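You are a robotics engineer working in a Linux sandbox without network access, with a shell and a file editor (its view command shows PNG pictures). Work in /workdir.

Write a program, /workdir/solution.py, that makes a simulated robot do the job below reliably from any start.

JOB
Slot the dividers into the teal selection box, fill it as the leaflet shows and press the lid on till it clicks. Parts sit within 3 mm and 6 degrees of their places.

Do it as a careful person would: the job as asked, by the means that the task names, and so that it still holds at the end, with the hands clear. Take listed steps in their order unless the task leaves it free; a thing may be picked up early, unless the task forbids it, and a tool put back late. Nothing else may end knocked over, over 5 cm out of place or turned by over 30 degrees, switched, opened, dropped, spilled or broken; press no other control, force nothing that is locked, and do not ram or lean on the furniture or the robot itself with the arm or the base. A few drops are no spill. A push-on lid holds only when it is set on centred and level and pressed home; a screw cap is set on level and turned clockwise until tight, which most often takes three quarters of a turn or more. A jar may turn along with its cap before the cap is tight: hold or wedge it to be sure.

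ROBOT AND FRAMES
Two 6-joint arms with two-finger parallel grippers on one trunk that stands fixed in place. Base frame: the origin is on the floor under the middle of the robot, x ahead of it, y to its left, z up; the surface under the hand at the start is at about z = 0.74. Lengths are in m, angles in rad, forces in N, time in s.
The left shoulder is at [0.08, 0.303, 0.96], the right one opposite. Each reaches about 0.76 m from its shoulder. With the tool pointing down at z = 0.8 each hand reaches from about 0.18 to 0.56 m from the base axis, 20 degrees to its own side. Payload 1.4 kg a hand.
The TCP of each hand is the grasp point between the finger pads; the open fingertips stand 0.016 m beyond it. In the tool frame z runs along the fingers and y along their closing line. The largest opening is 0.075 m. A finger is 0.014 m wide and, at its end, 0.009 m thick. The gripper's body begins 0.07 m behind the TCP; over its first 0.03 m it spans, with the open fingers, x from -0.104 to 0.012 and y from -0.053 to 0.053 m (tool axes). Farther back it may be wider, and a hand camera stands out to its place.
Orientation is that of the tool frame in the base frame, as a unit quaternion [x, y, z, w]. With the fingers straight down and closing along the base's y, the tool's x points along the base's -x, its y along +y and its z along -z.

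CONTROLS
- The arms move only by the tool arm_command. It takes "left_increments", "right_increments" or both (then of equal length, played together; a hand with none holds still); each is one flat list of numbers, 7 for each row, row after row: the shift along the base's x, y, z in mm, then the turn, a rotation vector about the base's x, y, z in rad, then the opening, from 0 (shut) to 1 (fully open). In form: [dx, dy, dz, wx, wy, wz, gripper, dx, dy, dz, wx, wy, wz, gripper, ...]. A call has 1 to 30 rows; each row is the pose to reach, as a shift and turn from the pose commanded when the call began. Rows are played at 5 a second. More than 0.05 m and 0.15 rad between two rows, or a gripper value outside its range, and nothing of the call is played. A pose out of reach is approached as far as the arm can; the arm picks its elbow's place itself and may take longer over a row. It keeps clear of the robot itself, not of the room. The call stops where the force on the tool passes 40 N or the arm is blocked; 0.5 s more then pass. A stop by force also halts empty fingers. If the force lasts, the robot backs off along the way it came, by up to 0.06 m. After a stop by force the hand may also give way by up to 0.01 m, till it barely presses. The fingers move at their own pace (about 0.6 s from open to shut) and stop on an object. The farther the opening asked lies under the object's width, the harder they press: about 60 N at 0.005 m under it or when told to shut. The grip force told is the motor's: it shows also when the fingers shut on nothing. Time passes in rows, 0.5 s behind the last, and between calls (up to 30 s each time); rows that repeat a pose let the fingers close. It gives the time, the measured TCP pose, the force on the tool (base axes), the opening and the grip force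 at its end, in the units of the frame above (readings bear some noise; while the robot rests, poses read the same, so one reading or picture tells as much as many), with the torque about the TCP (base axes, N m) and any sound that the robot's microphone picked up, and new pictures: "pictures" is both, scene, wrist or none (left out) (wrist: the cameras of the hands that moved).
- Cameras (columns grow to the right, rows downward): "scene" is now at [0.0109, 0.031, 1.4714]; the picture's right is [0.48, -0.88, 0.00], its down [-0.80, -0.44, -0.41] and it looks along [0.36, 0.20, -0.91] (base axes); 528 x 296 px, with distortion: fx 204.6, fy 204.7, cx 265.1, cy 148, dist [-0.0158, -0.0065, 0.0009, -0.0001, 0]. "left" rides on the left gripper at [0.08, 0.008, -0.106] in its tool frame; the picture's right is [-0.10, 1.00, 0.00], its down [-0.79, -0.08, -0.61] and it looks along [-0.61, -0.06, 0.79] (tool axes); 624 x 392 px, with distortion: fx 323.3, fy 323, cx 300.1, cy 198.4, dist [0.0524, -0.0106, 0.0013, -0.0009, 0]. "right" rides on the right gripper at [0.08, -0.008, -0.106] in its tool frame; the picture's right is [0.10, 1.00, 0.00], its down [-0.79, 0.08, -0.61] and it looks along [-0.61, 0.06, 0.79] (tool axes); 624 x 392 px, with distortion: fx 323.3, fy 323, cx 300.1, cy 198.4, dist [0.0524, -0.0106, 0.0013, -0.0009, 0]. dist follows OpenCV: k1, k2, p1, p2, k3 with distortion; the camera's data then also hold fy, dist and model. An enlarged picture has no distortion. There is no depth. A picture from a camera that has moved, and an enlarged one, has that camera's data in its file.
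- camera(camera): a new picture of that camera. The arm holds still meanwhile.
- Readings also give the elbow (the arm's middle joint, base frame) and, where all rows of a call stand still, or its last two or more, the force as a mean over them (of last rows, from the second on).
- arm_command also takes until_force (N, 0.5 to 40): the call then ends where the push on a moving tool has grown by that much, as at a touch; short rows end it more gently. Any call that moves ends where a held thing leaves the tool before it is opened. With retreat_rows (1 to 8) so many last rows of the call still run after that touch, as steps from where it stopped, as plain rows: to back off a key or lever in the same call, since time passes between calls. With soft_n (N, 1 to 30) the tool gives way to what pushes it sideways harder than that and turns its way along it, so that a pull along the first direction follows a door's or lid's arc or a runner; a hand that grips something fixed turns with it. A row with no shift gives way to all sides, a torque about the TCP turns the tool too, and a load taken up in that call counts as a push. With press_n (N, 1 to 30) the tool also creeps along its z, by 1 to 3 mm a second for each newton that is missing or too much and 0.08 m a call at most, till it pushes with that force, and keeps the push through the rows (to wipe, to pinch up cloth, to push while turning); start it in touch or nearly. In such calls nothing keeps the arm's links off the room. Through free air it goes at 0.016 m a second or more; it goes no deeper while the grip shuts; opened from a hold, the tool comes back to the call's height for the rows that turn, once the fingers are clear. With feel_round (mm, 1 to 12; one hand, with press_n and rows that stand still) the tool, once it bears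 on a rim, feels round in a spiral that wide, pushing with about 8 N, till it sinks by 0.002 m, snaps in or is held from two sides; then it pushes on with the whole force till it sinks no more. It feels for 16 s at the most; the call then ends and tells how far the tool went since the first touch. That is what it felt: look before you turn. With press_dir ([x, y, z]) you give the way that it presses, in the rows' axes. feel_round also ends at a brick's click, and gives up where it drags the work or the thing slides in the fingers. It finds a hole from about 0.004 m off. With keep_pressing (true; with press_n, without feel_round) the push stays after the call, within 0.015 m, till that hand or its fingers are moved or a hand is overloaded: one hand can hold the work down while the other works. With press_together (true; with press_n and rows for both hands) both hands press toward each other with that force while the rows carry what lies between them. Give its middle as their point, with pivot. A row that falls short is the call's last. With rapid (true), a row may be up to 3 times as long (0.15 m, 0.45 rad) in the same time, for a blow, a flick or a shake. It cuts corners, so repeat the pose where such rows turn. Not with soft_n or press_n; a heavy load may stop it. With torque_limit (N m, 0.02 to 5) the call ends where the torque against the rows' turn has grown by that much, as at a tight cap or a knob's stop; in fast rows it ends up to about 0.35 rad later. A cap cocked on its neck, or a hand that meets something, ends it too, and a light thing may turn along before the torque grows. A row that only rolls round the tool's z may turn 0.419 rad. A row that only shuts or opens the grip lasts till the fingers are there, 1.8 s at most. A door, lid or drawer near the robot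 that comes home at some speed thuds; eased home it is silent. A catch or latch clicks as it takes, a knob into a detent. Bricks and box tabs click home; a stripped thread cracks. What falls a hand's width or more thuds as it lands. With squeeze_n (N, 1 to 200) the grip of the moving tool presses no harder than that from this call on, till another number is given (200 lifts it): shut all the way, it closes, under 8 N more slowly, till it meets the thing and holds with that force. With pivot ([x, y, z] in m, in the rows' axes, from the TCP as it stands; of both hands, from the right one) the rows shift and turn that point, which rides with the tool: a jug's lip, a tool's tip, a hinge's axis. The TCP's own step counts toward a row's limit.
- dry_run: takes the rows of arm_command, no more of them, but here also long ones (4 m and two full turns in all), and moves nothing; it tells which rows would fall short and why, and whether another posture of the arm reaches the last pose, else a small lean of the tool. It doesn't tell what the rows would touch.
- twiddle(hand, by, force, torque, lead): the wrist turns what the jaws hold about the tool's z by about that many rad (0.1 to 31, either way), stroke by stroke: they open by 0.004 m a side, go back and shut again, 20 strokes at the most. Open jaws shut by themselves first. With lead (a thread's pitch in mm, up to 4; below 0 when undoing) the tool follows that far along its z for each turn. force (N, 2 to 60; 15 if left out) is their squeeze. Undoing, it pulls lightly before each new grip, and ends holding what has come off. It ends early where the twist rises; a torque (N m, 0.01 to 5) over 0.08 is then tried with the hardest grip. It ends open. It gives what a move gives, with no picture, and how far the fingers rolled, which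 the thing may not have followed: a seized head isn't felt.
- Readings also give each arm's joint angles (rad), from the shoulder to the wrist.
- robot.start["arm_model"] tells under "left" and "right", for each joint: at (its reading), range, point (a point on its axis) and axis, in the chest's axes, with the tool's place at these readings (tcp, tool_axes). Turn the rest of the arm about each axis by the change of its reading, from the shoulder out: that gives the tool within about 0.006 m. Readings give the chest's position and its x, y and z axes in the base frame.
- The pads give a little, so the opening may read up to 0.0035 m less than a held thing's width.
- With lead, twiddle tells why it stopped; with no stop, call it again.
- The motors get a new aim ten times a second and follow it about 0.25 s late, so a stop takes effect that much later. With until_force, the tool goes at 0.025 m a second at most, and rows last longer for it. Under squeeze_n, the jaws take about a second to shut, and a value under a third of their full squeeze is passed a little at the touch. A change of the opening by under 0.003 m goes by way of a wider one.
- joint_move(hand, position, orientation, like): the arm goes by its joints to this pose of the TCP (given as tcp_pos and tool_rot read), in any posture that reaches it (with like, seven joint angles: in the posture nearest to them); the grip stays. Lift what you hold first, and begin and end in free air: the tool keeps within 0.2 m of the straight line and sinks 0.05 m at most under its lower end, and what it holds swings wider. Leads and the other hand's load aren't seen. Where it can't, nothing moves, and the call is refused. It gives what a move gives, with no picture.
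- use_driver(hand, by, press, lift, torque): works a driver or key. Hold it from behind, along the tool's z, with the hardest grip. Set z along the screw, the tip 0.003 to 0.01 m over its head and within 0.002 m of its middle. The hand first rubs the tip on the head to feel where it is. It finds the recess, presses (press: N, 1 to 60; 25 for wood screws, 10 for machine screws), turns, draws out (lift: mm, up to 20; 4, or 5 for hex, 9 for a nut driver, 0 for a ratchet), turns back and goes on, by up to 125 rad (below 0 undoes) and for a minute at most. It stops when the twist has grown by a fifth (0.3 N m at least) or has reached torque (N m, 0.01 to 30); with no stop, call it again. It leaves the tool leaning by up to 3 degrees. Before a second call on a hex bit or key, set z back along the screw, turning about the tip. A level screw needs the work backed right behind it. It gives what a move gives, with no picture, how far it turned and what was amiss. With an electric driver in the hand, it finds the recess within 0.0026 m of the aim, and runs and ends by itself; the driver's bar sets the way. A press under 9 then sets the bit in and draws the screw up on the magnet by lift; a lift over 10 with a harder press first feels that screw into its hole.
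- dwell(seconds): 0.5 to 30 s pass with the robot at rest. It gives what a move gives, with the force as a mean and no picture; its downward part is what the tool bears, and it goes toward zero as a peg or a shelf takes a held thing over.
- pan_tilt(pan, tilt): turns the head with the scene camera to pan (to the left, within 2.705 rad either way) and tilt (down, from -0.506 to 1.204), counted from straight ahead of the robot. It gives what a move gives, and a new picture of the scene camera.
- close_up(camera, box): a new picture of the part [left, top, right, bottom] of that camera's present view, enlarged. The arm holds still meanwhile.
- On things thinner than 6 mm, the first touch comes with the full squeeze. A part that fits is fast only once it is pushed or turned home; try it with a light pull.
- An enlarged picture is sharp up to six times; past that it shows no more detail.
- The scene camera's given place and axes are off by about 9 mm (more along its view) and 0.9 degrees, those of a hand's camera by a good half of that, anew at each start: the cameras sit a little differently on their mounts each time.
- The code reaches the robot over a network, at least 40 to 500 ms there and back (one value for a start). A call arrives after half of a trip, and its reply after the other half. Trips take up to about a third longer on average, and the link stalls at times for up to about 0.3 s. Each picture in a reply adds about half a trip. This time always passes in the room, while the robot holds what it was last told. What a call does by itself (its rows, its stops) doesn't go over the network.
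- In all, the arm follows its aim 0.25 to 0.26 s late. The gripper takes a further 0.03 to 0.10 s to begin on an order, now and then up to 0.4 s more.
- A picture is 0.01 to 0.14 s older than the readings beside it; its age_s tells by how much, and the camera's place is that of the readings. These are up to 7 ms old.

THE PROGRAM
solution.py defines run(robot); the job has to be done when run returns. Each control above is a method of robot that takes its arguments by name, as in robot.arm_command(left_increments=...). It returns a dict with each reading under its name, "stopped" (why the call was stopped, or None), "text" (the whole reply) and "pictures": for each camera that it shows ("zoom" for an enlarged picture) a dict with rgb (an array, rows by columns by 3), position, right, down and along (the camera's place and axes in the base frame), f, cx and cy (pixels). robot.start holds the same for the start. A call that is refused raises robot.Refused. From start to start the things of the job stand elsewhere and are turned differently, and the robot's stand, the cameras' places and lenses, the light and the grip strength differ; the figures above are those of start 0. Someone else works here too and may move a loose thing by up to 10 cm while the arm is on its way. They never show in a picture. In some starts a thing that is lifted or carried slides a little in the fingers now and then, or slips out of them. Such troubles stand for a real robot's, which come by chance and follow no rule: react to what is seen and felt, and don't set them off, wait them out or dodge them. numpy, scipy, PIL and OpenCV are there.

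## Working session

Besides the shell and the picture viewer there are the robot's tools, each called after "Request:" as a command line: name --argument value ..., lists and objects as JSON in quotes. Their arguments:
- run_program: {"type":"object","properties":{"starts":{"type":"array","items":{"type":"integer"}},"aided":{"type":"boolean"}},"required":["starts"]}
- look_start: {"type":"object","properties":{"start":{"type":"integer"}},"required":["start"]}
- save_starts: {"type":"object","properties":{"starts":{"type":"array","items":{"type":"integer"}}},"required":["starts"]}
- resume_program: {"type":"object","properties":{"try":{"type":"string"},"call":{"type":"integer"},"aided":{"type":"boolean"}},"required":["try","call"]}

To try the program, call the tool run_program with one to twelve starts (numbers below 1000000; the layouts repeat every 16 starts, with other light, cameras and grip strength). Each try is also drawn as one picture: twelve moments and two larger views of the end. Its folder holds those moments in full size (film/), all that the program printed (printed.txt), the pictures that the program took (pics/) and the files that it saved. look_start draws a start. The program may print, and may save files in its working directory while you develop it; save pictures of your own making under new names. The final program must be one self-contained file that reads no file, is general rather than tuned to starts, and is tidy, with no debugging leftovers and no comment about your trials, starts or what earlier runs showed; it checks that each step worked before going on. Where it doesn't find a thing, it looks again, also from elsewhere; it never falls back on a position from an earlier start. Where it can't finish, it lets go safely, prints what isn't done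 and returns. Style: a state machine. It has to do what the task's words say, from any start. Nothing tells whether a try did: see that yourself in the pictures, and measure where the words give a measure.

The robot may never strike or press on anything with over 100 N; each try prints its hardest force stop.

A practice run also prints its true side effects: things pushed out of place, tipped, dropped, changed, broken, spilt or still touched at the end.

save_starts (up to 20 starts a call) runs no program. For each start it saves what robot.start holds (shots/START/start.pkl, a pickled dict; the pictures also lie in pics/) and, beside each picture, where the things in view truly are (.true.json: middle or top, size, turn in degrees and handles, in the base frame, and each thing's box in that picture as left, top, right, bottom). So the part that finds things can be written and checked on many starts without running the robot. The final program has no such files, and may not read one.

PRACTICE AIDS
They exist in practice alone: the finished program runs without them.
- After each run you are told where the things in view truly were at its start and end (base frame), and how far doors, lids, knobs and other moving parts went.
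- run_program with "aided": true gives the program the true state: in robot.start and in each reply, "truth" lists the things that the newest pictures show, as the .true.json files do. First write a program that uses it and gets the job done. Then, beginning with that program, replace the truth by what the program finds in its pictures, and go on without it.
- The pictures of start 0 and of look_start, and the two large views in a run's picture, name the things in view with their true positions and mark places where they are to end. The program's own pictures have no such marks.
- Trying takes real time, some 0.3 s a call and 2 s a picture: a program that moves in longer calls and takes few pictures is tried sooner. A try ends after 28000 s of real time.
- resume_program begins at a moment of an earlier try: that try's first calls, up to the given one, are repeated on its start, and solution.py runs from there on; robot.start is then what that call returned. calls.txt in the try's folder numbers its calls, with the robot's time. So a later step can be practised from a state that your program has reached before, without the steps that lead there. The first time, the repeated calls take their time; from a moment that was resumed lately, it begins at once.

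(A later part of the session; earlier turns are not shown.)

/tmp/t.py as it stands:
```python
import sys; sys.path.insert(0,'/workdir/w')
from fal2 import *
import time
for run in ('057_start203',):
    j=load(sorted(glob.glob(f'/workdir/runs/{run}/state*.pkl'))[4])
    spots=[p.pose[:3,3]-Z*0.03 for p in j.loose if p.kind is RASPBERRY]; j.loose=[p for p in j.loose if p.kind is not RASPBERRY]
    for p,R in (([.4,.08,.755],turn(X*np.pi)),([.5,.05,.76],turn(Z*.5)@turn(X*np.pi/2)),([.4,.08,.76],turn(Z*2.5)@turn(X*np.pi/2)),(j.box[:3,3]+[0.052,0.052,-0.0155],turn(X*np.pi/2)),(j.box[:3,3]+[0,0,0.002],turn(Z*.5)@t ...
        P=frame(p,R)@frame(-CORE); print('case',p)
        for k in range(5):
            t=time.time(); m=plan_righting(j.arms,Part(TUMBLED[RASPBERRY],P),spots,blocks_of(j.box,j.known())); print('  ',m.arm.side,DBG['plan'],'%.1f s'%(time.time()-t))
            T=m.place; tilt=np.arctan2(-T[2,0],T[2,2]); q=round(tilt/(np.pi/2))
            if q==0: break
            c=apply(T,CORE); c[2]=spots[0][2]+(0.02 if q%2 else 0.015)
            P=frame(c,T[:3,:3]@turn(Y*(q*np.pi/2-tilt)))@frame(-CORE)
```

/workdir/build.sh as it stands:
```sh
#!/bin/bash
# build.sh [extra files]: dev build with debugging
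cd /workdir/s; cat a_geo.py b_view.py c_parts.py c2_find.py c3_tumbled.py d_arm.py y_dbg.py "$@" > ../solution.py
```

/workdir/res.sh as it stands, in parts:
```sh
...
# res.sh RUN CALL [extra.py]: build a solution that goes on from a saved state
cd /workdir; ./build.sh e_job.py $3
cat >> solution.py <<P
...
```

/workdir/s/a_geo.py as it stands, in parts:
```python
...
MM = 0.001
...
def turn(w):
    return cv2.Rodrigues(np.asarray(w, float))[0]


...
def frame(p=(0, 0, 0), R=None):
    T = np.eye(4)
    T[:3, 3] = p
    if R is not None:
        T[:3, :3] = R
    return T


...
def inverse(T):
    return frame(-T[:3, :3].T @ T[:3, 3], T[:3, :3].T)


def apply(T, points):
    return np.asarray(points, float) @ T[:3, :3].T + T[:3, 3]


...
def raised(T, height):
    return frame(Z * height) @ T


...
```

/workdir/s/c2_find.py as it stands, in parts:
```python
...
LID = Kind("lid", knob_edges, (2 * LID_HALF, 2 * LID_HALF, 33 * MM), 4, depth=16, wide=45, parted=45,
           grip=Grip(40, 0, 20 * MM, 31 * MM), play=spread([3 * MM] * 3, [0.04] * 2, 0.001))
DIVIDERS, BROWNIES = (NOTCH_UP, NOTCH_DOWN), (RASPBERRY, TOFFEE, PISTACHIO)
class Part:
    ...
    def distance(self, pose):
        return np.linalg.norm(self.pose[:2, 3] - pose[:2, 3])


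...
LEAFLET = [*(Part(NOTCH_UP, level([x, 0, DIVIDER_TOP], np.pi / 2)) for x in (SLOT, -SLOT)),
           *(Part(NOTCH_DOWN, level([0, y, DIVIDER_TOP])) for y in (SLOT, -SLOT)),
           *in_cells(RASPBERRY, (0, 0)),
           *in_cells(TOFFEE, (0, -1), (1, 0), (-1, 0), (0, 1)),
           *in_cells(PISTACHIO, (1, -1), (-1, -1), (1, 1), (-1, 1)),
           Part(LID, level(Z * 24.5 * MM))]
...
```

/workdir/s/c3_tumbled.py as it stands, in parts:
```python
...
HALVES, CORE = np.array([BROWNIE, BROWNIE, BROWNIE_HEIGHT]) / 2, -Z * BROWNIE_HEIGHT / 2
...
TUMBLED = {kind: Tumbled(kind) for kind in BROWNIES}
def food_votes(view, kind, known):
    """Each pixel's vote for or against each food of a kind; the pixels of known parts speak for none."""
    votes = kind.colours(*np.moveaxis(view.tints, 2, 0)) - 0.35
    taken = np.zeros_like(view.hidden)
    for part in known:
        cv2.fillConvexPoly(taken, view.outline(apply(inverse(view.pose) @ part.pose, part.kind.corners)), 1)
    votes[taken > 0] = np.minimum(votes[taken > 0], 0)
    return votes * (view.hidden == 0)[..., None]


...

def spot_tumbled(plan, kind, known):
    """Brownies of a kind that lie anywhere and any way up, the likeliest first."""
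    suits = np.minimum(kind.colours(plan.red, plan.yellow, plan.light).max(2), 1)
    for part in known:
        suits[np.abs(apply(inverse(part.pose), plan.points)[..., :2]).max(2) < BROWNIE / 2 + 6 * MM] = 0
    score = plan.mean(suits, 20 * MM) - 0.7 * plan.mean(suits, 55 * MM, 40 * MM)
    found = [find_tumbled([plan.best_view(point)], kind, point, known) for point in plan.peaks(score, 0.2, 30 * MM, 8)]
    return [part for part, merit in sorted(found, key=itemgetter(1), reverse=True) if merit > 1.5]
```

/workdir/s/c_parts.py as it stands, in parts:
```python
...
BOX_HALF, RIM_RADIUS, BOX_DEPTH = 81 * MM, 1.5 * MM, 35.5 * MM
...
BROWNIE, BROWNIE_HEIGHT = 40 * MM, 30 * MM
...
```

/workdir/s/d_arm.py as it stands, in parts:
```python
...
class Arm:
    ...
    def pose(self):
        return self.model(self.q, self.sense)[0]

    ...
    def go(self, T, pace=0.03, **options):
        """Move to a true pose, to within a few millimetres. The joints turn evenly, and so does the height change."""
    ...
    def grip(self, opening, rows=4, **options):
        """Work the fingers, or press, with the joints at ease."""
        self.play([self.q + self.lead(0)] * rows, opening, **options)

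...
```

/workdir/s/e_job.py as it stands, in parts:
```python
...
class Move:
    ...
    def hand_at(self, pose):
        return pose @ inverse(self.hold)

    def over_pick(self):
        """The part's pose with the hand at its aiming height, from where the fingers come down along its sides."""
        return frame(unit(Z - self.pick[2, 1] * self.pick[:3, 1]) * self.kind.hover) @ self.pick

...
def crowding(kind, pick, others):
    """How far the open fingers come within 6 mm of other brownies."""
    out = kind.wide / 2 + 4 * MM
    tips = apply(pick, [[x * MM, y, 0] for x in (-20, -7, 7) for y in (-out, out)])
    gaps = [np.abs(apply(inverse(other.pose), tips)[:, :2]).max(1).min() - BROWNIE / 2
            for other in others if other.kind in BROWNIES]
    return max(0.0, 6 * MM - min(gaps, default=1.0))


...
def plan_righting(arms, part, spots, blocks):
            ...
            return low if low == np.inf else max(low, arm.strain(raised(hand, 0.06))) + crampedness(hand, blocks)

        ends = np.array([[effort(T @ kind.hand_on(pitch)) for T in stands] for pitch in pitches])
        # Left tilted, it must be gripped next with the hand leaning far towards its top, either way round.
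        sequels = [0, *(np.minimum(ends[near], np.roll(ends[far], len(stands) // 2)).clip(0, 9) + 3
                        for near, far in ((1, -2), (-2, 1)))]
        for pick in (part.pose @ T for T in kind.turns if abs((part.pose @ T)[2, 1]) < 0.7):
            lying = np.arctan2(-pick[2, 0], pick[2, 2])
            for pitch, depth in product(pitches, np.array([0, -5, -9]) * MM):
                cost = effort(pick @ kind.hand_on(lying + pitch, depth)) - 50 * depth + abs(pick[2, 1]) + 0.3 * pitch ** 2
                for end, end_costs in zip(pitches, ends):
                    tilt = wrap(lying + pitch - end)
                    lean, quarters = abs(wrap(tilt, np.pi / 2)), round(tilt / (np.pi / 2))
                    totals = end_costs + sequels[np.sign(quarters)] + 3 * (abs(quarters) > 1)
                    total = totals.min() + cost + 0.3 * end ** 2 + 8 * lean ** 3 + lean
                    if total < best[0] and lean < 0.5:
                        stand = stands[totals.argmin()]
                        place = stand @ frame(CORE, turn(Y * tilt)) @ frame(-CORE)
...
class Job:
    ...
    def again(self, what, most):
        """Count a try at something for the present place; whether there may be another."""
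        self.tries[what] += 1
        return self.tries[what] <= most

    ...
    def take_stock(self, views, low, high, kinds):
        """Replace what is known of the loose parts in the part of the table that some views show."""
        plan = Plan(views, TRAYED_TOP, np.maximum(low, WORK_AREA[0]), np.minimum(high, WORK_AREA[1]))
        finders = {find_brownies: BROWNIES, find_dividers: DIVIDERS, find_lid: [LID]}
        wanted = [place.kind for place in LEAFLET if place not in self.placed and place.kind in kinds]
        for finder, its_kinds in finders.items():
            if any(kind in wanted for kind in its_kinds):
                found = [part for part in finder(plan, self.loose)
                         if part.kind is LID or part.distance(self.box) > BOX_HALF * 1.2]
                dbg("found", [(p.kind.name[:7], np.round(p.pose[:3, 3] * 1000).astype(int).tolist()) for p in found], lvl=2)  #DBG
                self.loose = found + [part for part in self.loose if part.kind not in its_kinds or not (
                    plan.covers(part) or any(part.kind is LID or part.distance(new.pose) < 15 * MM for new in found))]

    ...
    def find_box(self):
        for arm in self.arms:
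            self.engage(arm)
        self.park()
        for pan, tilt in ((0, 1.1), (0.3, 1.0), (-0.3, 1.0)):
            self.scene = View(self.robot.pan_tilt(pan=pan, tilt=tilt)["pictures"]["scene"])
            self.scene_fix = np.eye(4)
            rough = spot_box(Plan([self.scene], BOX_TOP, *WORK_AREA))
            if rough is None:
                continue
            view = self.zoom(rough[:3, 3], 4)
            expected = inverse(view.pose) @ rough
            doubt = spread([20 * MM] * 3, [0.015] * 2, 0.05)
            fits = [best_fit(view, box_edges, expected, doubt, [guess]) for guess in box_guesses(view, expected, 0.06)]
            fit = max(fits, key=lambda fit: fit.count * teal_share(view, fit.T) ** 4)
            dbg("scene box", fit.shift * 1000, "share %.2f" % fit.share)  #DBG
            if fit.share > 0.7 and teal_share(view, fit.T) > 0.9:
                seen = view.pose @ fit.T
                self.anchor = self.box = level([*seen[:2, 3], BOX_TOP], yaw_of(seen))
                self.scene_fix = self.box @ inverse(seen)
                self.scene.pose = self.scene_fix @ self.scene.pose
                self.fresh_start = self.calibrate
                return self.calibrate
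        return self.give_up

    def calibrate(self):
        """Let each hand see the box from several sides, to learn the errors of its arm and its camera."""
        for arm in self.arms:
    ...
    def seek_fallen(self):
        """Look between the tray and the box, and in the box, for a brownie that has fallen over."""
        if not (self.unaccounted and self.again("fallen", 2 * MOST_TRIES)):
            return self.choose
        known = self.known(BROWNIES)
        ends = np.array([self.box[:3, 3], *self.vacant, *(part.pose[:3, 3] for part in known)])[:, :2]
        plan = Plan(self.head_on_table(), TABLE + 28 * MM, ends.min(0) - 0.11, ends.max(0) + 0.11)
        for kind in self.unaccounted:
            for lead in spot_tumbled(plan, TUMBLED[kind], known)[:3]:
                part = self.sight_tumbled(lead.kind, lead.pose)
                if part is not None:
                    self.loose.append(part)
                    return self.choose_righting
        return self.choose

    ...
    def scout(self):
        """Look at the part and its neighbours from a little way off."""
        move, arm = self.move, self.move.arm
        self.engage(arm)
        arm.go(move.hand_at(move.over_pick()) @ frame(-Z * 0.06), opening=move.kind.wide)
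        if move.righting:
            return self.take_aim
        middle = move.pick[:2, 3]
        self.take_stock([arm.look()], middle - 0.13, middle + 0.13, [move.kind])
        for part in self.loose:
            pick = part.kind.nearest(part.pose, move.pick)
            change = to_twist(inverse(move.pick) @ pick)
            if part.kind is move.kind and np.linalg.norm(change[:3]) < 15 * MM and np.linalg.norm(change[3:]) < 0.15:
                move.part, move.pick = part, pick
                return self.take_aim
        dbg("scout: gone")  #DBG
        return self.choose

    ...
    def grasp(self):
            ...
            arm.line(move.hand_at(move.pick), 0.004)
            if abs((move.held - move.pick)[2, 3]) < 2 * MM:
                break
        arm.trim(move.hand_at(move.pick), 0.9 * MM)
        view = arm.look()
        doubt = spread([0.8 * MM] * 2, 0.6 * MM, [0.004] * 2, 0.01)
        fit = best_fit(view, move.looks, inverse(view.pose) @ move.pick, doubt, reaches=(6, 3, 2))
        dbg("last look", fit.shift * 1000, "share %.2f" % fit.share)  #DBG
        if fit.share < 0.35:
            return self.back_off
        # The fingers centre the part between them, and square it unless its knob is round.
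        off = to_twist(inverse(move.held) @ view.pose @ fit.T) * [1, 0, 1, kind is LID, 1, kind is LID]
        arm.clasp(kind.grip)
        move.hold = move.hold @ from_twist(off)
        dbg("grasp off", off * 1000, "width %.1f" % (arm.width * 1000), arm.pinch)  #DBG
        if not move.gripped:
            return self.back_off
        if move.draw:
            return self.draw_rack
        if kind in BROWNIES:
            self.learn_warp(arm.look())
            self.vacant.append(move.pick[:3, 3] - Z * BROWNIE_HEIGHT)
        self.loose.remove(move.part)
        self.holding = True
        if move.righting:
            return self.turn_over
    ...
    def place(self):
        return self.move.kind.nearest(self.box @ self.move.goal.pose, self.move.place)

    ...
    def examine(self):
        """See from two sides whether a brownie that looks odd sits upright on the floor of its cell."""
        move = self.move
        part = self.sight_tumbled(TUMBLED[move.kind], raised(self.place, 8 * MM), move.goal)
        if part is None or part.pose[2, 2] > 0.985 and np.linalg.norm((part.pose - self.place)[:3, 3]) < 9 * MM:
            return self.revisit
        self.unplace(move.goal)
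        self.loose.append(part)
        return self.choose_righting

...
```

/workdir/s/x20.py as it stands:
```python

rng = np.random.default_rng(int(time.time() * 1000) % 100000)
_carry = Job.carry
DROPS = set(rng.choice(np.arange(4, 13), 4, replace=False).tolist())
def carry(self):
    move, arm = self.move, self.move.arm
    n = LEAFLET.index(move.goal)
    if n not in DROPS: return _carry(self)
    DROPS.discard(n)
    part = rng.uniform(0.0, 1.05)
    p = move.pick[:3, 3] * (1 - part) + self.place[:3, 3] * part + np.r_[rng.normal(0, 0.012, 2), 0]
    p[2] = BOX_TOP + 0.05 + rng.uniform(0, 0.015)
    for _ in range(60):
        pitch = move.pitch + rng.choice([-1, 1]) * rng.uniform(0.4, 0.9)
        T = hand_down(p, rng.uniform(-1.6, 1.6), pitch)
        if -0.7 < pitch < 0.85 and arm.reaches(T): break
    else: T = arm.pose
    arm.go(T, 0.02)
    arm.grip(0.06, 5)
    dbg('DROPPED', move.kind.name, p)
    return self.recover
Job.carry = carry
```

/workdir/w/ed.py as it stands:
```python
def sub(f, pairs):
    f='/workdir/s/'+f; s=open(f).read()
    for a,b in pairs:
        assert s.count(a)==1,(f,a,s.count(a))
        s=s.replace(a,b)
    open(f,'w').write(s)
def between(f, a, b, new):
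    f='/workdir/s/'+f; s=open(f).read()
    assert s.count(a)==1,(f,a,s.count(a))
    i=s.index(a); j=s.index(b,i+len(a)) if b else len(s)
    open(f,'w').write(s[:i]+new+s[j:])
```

View /tmp/m.png

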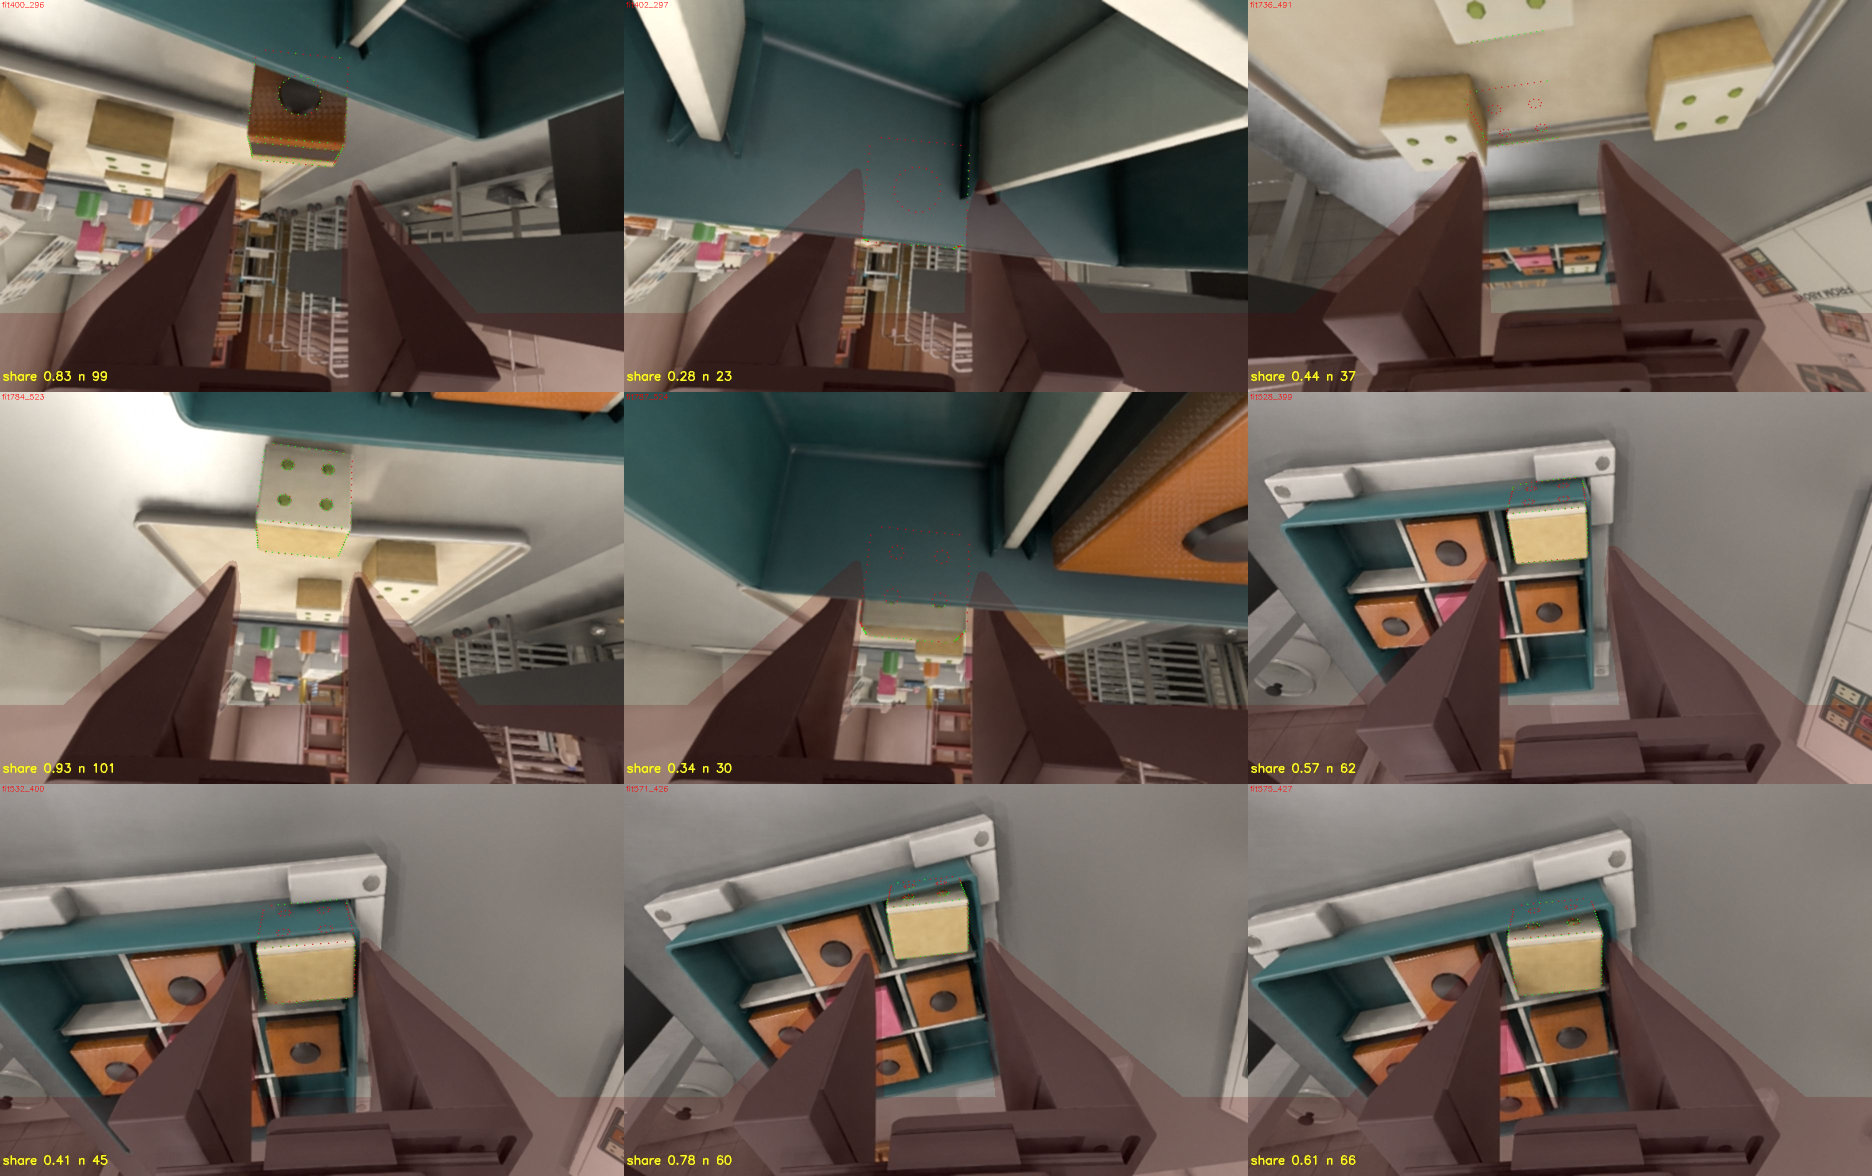

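```bash
cd /workdir; grep -h "grasp off" runs/05[0-6]_*/dbg.txt runs/04[6-9]_*/dbg.txt | sed 's/.*width \([0-9.]*\).*/\1/' | awk '{printf "%.0f\n",$1}' | sort -n | uniq -c | tr '\n' ';'; sed -n 175,353p s/c2_find.py
```

```text
      6 1;    159 2;      2 15;     37 26;      1 32;     18 33;     23 34;     87 35;     32 36;     14 37;     47 38;     87 39;      2 40;        radius = np.hypot(*np.meshgrid(*[steps_to(outer, self.STEP)] * 2))
        ring = ((radius <= outer) & (radius >= inner)).astype(np.float32)
        total, weight = (cv2.filter2D(np.float32(v * self.seen), -1, ring) for v in (values, 1))
        return total / np.maximum(weight, 0.6 * ring.sum())

    def peaks(self, score, least, apart, most):
        tops = np.argwhere((score > least) & (score >= maximum_filter(score, 5)))
        found = []
        for top in sorted(map(tuple, tops), key=lambda top: -score[top]):
            if all(np.linalg.norm(self.points[top] - other) > apart for other in found):
                found.append(self.points[top])
        return found[:most]


def ramp(values, start, full):
    return np.clip((values - start) / (full - start), 0, 1)


ROUGH = spread([3 * MM] * 2, 2 * MM, [0.01] * 2, 0.06)


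def confirm(view, model, pose, least, *ranges):
    """Search for a model round a pose in the world and fit it. Returns its pose, or None."""
    guess = search(view, inverse(view.pose) @ pose, model, *ranges)
    fit = best_fit(view, model, guess, ROUGH, reaches=(4, 2.5, 2))
    dbg("confirm", pose[:3, 3] * 1000, (view.pose @ fit.T)[:3, 3] * 1000, "share %.2f n %d" % (fit.share, fit.count), lvl=3)  #DBG
    if fit.share < least or fit.count < 15:
        return None
    found = view.pose @ fit.T
    return level(found[:3, 3], yaw_of(found))


def is_iced(view, pose):
    """Whether the border of a brownie's top is of one hue."""
    tints = view.tints_at(apply(pose, square(15 * MM, steps_to(14 * MM, 2 * MM))))
    if len(tints) < 30:
        return False
    low, middle, high = np.percentile(tints[:, :2], [10, 50, 90], axis=0)
    return np.all(high - low < 0.17 + 0.2 * np.abs(middle))


def find_brownies(plan, known):
    pink = ramp(plan.red, 0.1, 0.25) * ramp(plan.yellow - 0.15 * plan.red, 0.08, -0.02)
    orange = ramp(plan.red, 0.04, 0.13) * ramp(plan.yellow, -0.03, 0.04)
    dark_dot = ramp(plan.mean(plan.light, 17 * MM, 11 * MM) - plan.mean(plan.light, 7 * MM), -0.05, 0.15)
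    green = plan.yellow - 1.5 * plan.red
    specks = ramp(plan.mean(green, 2.2 * MM) - plan.mean(green, 7 * MM, 4.5 * MM), 0.06, 0.25)
    pale = ramp(np.abs(plan.red), 0.2, 0.1)
    fours = []
    for yaw in np.arange(0, np.pi / 2, 0.13):
        shifts = [np.round(apply(level(0, yaw), [*dot, 0])[:2] / plan.STEP).astype(int) for dot in PISTACHIO.dots]
        fours.append(np.mean(np.sort([np.roll(specks, shift, (0, 1)) for shift in shifts], 0)[:3], 0))
    scores = {RASPBERRY: plan.mean(pink, 21 * MM),
              TOFFEE: plan.mean(orange, 20 * MM, 11 * MM) * dark_dot * (1 - 0.5 * plan.mean(orange, 7 * MM)),
              PISTACHIO: cv2.blur(np.max(fours, 0), (2, 2)) * plan.mean(pale, 18 * MM)}
    plan.scores = scores  #DBG
    leads = [(part.kind, part.pose[:3, 3]) for part in known if part.kind in BROWNIES and plan.covers(part)]
    leads += [(kind, point) for kind, score in scores.items() for point in plan.peaks(score, 0.4, 20 * MM, 12)]
    near, found = steps_to(9 * MM, 1.5 * MM), []
    for kind, point in leads:
        if any(part.distance(level(point)) < 30 * MM for part in found):
            continue
        view, start = plan.best_view(point), level([*point[:2], TRAYED_TOP])
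        pose = confirm(view, kind.model(), start, 0.7, (0, near), (1, near), (5, np.arange(0, np.pi / 2, 0.13)))
        if pose is None:
            continue
        as_known = any(part.kind is kind and part.distance(pose) < 8 * MM for part in known)
        if as_known or is_iced(view, pose) or confirm(view, kind.model(), pose, 0.85) is not None:
            found.append(Part(kind, pose))
    return found


def is_wood(red, yellow):
    return (red > 0.13) & (yellow > 0.17)


def racked_kind(view, pose):
    """The kind of a divider, by the two dark gaps in its top; None if it isn't cream amid wood."""
    rack = [[x, y, RACK_TOP - RACKED_TOP] for x in steps_to(36 * MM, 6 * MM) for y in steps_to(18 * MM, 6 * MM)]
    beside = view.tints_at(apply(pose, rack))
    top = apply(pose, steps_to(40 * MM, 0.5 * MM)[:, None] * X)
    tints = view.tints_at(top)
    if len(tints) < len(top) or abs(np.median(tints[:, 0])) > 0.12 or np.mean(is_wood(*beside.T[:2])) < 0.25:
        return None
    dips = np.median(tints[:, 2]) - gaussian_filter1d(tints[:, 2], 1.5)
    gap = int(round(2 * SLOT / (0.5 * MM)))
    dbg("notch", pose[:3, 3] * 1000, "%.2f" % np.minimum(dips[:-gap], dips[gap:]).max(), lvl=3)  #DBG
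    return NOTCH_UP if np.minimum(dips[:-gap], dips[gap:]).max() > 0.12 else NOTCH_DOWN


def rack_slots(plan):
    """Poses from which to search for dividers, all across each patch of wood of the rack's size."""
    wood = np.uint8(is_wood(plan.red, plan.yellow))
    wood = cv2.morphologyEx(wood, cv2.MORPH_OPEN, np.ones((2, 2)))
    wood = cv2.morphologyEx(wood, cv2.MORPH_CLOSE, cv2.getStructuringElement(cv2.MORPH_ELLIPSE, (15, 15)))
    for outline in cv2.findContours(wood, cv2.RETR_EXTERNAL, cv2.CHAIN_APPROX_NONE)[0]:
        (column, row), sides, angle = cv2.minAreaRect(outline)
        if 55 * MM < min(sides) * plan.STEP and max(sides) * plan.STEP < 165 * MM:
            middle = plan.points[int(row), int(column)]
            eye = plan.best_view(middle).pose[:3, 3]
            middle = eye + (middle - eye) * (eye[2] - RACK_TOP) / (eye[2] - middle[2])
            for yaw in (-np.radians(angle), np.pi / 2 - np.radians(angle)):
                for across in steps_to(66 * MM, 22 * MM):
                    yield level([*middle[:2], RACKED_TOP], yaw) @ frame(Y * across)


def find_dividers(plan, known):
    """The dividers that stand in the wooden rack."""
    found = []
    for start in [*(part.pose for part in known if part.kind in DIVIDERS), *rack_slots(plan)]:
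        if found and abs(found[0].pose[:3, 0] @ start[:3, 0]) < 0.7:
            continue
        view = plan.best_view(start[:3, 3])
        pose = confirm(view, NOTCH_UP.model(racked=True), start, 0.6, (0, steps_to(12 * MM, 2 * MM)),
                       (1, steps_to(12 * MM, MM)), (5, steps_to(0.12, 0.02)))
        if pose is not None and all(abs((inverse(other.pose) @ pose)[1, 3]) > 20 * MM for other in found):
            kind = racked_kind(view, pose)
            if kind is not None:
                found.append(Part(kind, pose))
    return found


def square_lid(view, pose):
    """Turn the lid's pose till the faint lines of its rim run true along its sides; None if they nowhere clearly do."""
    along, across = steps_to(72 * MM, 2 * MM)[:, None, None], LID_HALF + np.arange(-7, 5.1, 0.5)[:, None] * MM
    bands = np.array([normal * across + np.cross(Z, normal) * along - Z * 25 * MM for normal in SIDES])
    light = cv2.GaussianBlur(view.rgb.mean(2), (0, 0), 0.7)
    poses, scores = [pose @ level(0, yaw) for yaw in steps_to(np.pi / 4, 0.009)], []
    for T in poses:
        uv = view.pixels(apply(T, bands))
        strips = map_coordinates(light, [uv[..., 1], uv[..., 0]], order=1)
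        slopes = (strips[..., 2:] - strips[..., :-2]) * view.shows(uv).all(2, keepdims=True)
        scores.append(np.mean(slopes / (np.abs(slopes) + 1.5), 1).var(1).sum())
    dbg("square lid", "%.1f deg, %.1f" % (np.degrees(steps_to(np.pi / 4, 0.009)[np.argmax(scores)]), max(scores) / (np.median(scores) + 1e-9)))  #DBG
    return poses[np.argmax(scores)] if max(scores) > 3.5 * np.median(scores) else None


def askew_knob(view, point):
    """The pose of a knob that lies tilted or raised on the line of sight to a point, or None."""
    ray, near, tilts = view.pose[:3, 3] - point, steps_to(9 * MM, 1.5 * MM), steps_to(0.3, 0.15)
    fits = []
    for height in np.arange(0, 52, 4) * MM:
        start = inverse(view.pose) @ level(point + ray * height / ray[2])
        guess = search(view, start, LID.model(), (0, near), (1, near), (3, tilts), (4, tilts))
        fits.append(best_fit(view, LID.model(), guess, spread([10 * MM] * 3, [0.12] * 2, 0.001), reaches=(4, 3, 2, 2)))
    fit = max(fits, key=lambda fit: fit.count - fit.surprise)
    dbg("askew knob", to_twist(view.pose @ fit.T) * 1000, "share %.2f n %d" % (fit.share, fit.count))  #DBG
    return view.pose @ fit.T if fit.share > 0.8 and fit.count > 20 else None


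def find_lid(plan, known):
    teal = ramp(plan.red, -0.12, -0.25)
    score = plan.mean(teal, 14 * MM) - 2 * plan.mean(teal, 50 * MM, 35 * MM)
    near = steps_to(10 * MM, 1.5 * MM)
    for point in plan.peaks(score, 0.35, 30 * MM, 4):
        view = plan.best_view(point)
        close = np.linalg.norm(view.pose[:3, 3] - point) < 0.45
        knob = confirm(view, LID.model(), level(point), 0.9 if close else 0.5, (0, near), (1, near))
        if knob is None and close:
            knob = askew_knob(view, point)
        if knob is None:
            continue
        before = [part.pose for part in known if part.kind is LID and part.distance(knob) < 40 * MM]
        for pose in [square_lid(view, knob), *(knob @ level(0, yaw_of(T)) for T in before)]:
            if pose is not None:
                return [Part(LID, pose)]
    return []


def spot_box(plan):
    """The rough pose of the large teal patch, or None."""
    teal = ramp(plan.red, -0.1, -0.22)
    for point in plan.peaks(plan.mean(teal, 90 * MM), 0.4, 0.1, 1):
        patch = np.uint8((teal > 0.5) & (np.linalg.norm(plan.points - point, axis=2) < 0.135))
        outline = max(cv2.findContours(patch, cv2.RETR_EXTERNAL, cv2.CHAIN_APPROX_NONE)[0], key=len)
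        return level(point, wrap(-np.radians(cv2.minAreaRect(outline)[2]), np.pi / 2))
    return None
```

```bash
cd /workdir; cat > /tmp/e.py <<'E'
import sys; sys.path.insert(0,'/workdir/w')
from ed import *
sub('c3_tumbled.py',[('''def spot_tumbled(plan, kind, known):
    """Brownies of a kind that lie anywhere and any way up, the likeliest first."""
''','''def spot_tumbled(plan, kind, known, racked):
    """Brownies of a kind that lie any way up, the likeliest first. The rack's wood looks like cake, and is left out."""
'''),('''    for part in known:
        suits[np.abs(apply(inverse(part.pose), plan.points)[..., :2]).max(2) < BROWNIE / 2 + 6 * MM] = 0
''','''    for pose, half in [(part.pose, BROWNIE / 2 + 6 * MM) for part in known] + [(T, (0.09, 0.04)) for T in racked]:
        suits[np.all(np.abs(apply(inverse(pose), plan.points)[..., :2]) < half, 2)] = 0
''')])
sub('e_job.py',[('''        for kind in self.unaccounted:
            for lead in spot_tumbled(plan, TUMBLED[kind], known)[:3]:
''','''        racked = [move.pick for move in self.placed.values() if move.kind in DIVIDERS]
        for kind in self.unaccounted:
            for lead in spot_tumbled(plan, TUMBLED[kind], known, racked)[:3]:
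'''),
('''        wanted = [place.kind for place in LEAFLET if place not in self.placed and place.kind in kinds]
        for finder, its_kinds in finders.items():
            if any(kind in wanted for kind in its_kinds):
                found = [part for part in finder(plan, self.loose)
                         if part.kind is LID or part.distance(self.box) > BOX_HALF * 1.2]
''','''        wanted = {place.kind for place in LEAFLET if place not in self.placed}
        for finder, its_kinds in finders.items():
            if wanted.intersection(kinds, its_kinds):
                found = [part for part in finder(plan, self.loose)
                         if part.kind in wanted and (part.kind is LID or part.distance(self.box) > BOX_HALF * 1.2)]
'''),
('''        arm.go(move.hand_at(move.over_pick()) @ frame(-Z * 0.06), opening=move.kind.wide)
        if move.righting:
            return self.take_aim
''','''        if move.righting:
            arm.go(raised(move.hand_at(move.over_pick()), 0.025), opening=move.kind.wide)
            return self.take_aim
        arm.go(move.hand_at(move.over_pick()) @ frame(-Z * 0.06), opening=move.kind.wide)
'''),
('''        if fit.share < 0.35:
            return self.back_off
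''','''        if fit.share < 0.35 and not move.righting:
            return self.back_off
'''),
('''        if not move.gripped:
            return self.back_off
        if move.draw:''','''        if not move.gripped or arm.width > kind.grip.most + 1.5 * MM:
            return self.back_off
        if move.draw:'''),
('part.pose[2, 2] > 0.985','part.pose[2, 2] > 0.96'),
('''            return self.give_up
        parts = [part''','''            return self.give_up
        if self.vacant and self.unaccounted and self.again("count", 1):
            return self.survey
        parts = [part'''),
('''    tips = apply(pick, [[x * MM, y, 0] for x in (-20, -7, 7) for y in (-out, out)])
''','''    tips = apply(pick, [[x * MM, side * out, 0] for x in (-20, -7, 7) for side in (-1, 1)] + [[28 * MM, 0, 0]])
'''),
('"""How far the open fingers come within 6 mm of other brownies."""','"""How far the open fingers come within 6 mm of other brownies, or would catch one behind the part."""'),
('''            for pitch, depth in product(pitches, np.array([0, -5, -9]) * MM):
                cost =''','''            for pitch, shallow in product(pitches, (0, 0.5, 1)):
                depth = shallow * (6 * MM - 1 / np.abs(turn(Y * (lying + pitch))[2] / HALVES).max())
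                cost ='''),
])
E
python3 /tmp/e.py; ./build.sh e_job.py x20.py; python3 /tmp/t.py | tail -6; cat res.sh; ls runs/058_start200/state* runs/058_start201/state* | tr '\n' ' '; cat s/y_dbg.py | sed -n 40,71p
```

```text
   left cost 1.0 lying -1.57 pitch 0.7>-0.6 yaw -2.2>-2.4 tilt -0.27 depth 0 pick 0.3 roll 0.00 4.6 s
case [ 0.4 -0.   0.8]
   left cost 6.4 lying 1.57 pitch 0.3>0.3 yaw -1.6>1.2 tilt 1.57 depth -14 pick 3.4 roll -0.00 4.5 s
   left cost 0.9 lying -1.57 pitch 0.7>-0.6 yaw -2.0>-2.4 tilt -0.27 depth 0 pick 0.3 roll 0.00 5.1 s
case [ 0.4 -0.1  0.8]
   right cost 0.1 lying 0.50 pitch 0.1>0.6 yaw -1.1>0.8 tilt 0.00 depth 0 pick 0.0 roll -0.00 5.8 s
#!/bin/bash
# res.sh RUN CALL [extra.py]: build a solution that goes on from a saved state
cd /workdir; ./build.sh e_job.py $3
cat >> solution.py <<P

def run(robot):
    robot = Counted(robot); DBG['call'] = $2
    job = dbg_resume(robot, '/workdir/runs/$1/state$(printf %03d $2).pkl')
    dbg_run(job, job.choose)
P
runs/058_start200/state040.pkl runs/058_start200/state052.pkl runs/058_start200/state085.pkl runs/058_start200/state115.pkl runs/058_start200/state145.pkl runs/058_start200/state178.pkl runs/058_start200/state207.pkl runs/058_start200/state239.pkl runs/058_start200/state280.pkl runs/058_start200/state308.pkl runs/058_start200/state334.pkl runs/058_start200/state360.pkl runs/058_start200/state390.pkl runs/058_start200/state421.pkl runs/058_start200/state454.pkl runs/058_start200/state713.pkl runs/058_start200/state752.pkl runs/058_start200/state794.pkl runs/058_start200/state819.pkl runs/058_start200/state863.pkl runs/058_start200/state871.pkl runs/058_start200/state952.pkl runs/058_start200/state965.pkl runs/058_start200/state974.pkl runs/058_start200/state987.pkl runs/058_start201/state040.pkl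 runs/058_start201/state079.pkl runs/058_start201/state107.pkl runs/058_start201/state137.pkl runs/058_start201/state177.pkl runs/058_start201/state311.pkl runs/058_start201/state337.pkl runs/058_start201/state376.pkl runs/058_start201/state497.pkl runs/058_start201/state526.pkl runs/058_start201/state558.pkl runs/058_start201/state627.pkl runs/058_start201/state669.pkl runs/058_start201/state696.pkl runs/058_start201/state749.pkl runs/058_start201/state751.pkl runs/058_start201/state792.pkl def dbg_save():
    pickle.dump(DBG['log'], open('keep.pkl', 'wb'))
def dbg_state(job):
    d = dict(job.__dict__); d.pop('robot'); d['move'] = None; d['holding'] = False; d['scene'] = (job.scene.picture, job.scene.pose)
    d['arms'] = [{k: v for k, v in a.__dict__.items() if k not in ('robot', 'chain', 'last_fit')} | {'chain': a.chain.__dict__} for a in job.arms]
    d['busy'] = job.busy and job.busy.side
    d['loose'] = [(p.kind.name, p.pose) for p in job.known() if p in job.loose]; d['placed'] = [(LEAFLET.index(p), m.arm.side, m.place, m.pitch) for p, m in job.placed.items()]; d['audited'] = set(); d['fresh_start'] = None
    pickle.dump(d, open('state%03d.pkl' % DBG['call'], 'wb'))
def dbg_resume(robot, path):
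    d = pickle.load(open(path, 'rb')); job = Job.__new__(Job); job.__dict__.update(d); job.robot = robot; job.arms = []
    for a in d['arms']:
        arm = Arm.__new__(Arm); arm.__dict__.update(a); arm.robot = robot; arm.chain = Chain.__new__(Chain); arm.chain.__dict__.update(a['chain']); arm.aim = None
        job.arms.append(arm)
    r = robot.dwell(seconds=0.5)
    for arm in job.arms: arm.read(r)
    job.busy = next((a for a in job.arms if a.side == d['busy']), None)
    job.scene = View(d['scene'][0]); job.scene.pose = d['scene'][1]
    kinds = {p.kind.name: p.kind for p in LEAFLET}
    job.loose = [Part(kinds[n], T) for n, T in d['loose']]; job.placed = {}; job.__dict__.setdefault('vacant', []); job.fresh_start = job.survey
    for e in d['placed']:
        i, side, place, pitch = e if isinstance(e, tuple) else (e, 'left', job.box, 0)
        m = Move(job.arms[side == 'right'], LEAFLET[i], place, place, pitch); m.goal = LEAFLET[i]; job.placed[LEAFLET[i]] = m
    return job

def dbg_run(job, state):
    import traceback
    try:
        job.run(state)
    except Exception as e:
        dbg(traceback.format_exc()); print('CRASH', repr(e), traceback.extract_tb(e.__traceback__)[-1][1:3])
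    dbg_save()
```

```bash
cd /workdir; python3 - <<'E'
import sys; sys.path.insert(0,'/workdir/w')
from ed import *
sub('y_dbg.py',[("m.place, m.pitch) for p, m","m.place, m.pitch, m.pick) for p, m"),
("i, side, place, pitch = e if isinstance(e, tuple) else (e, 'left', job.box, 0)","i, side, place, pitch, pick = (*e, e[2])[:5]"),
("LEAFLET[i], place, place, pitch)","LEAFLET[i], pick, place, pitch)")])
E
./build.sh e_job.py x20.py; python3 -c "import solution"
```

```text
(no output)
```

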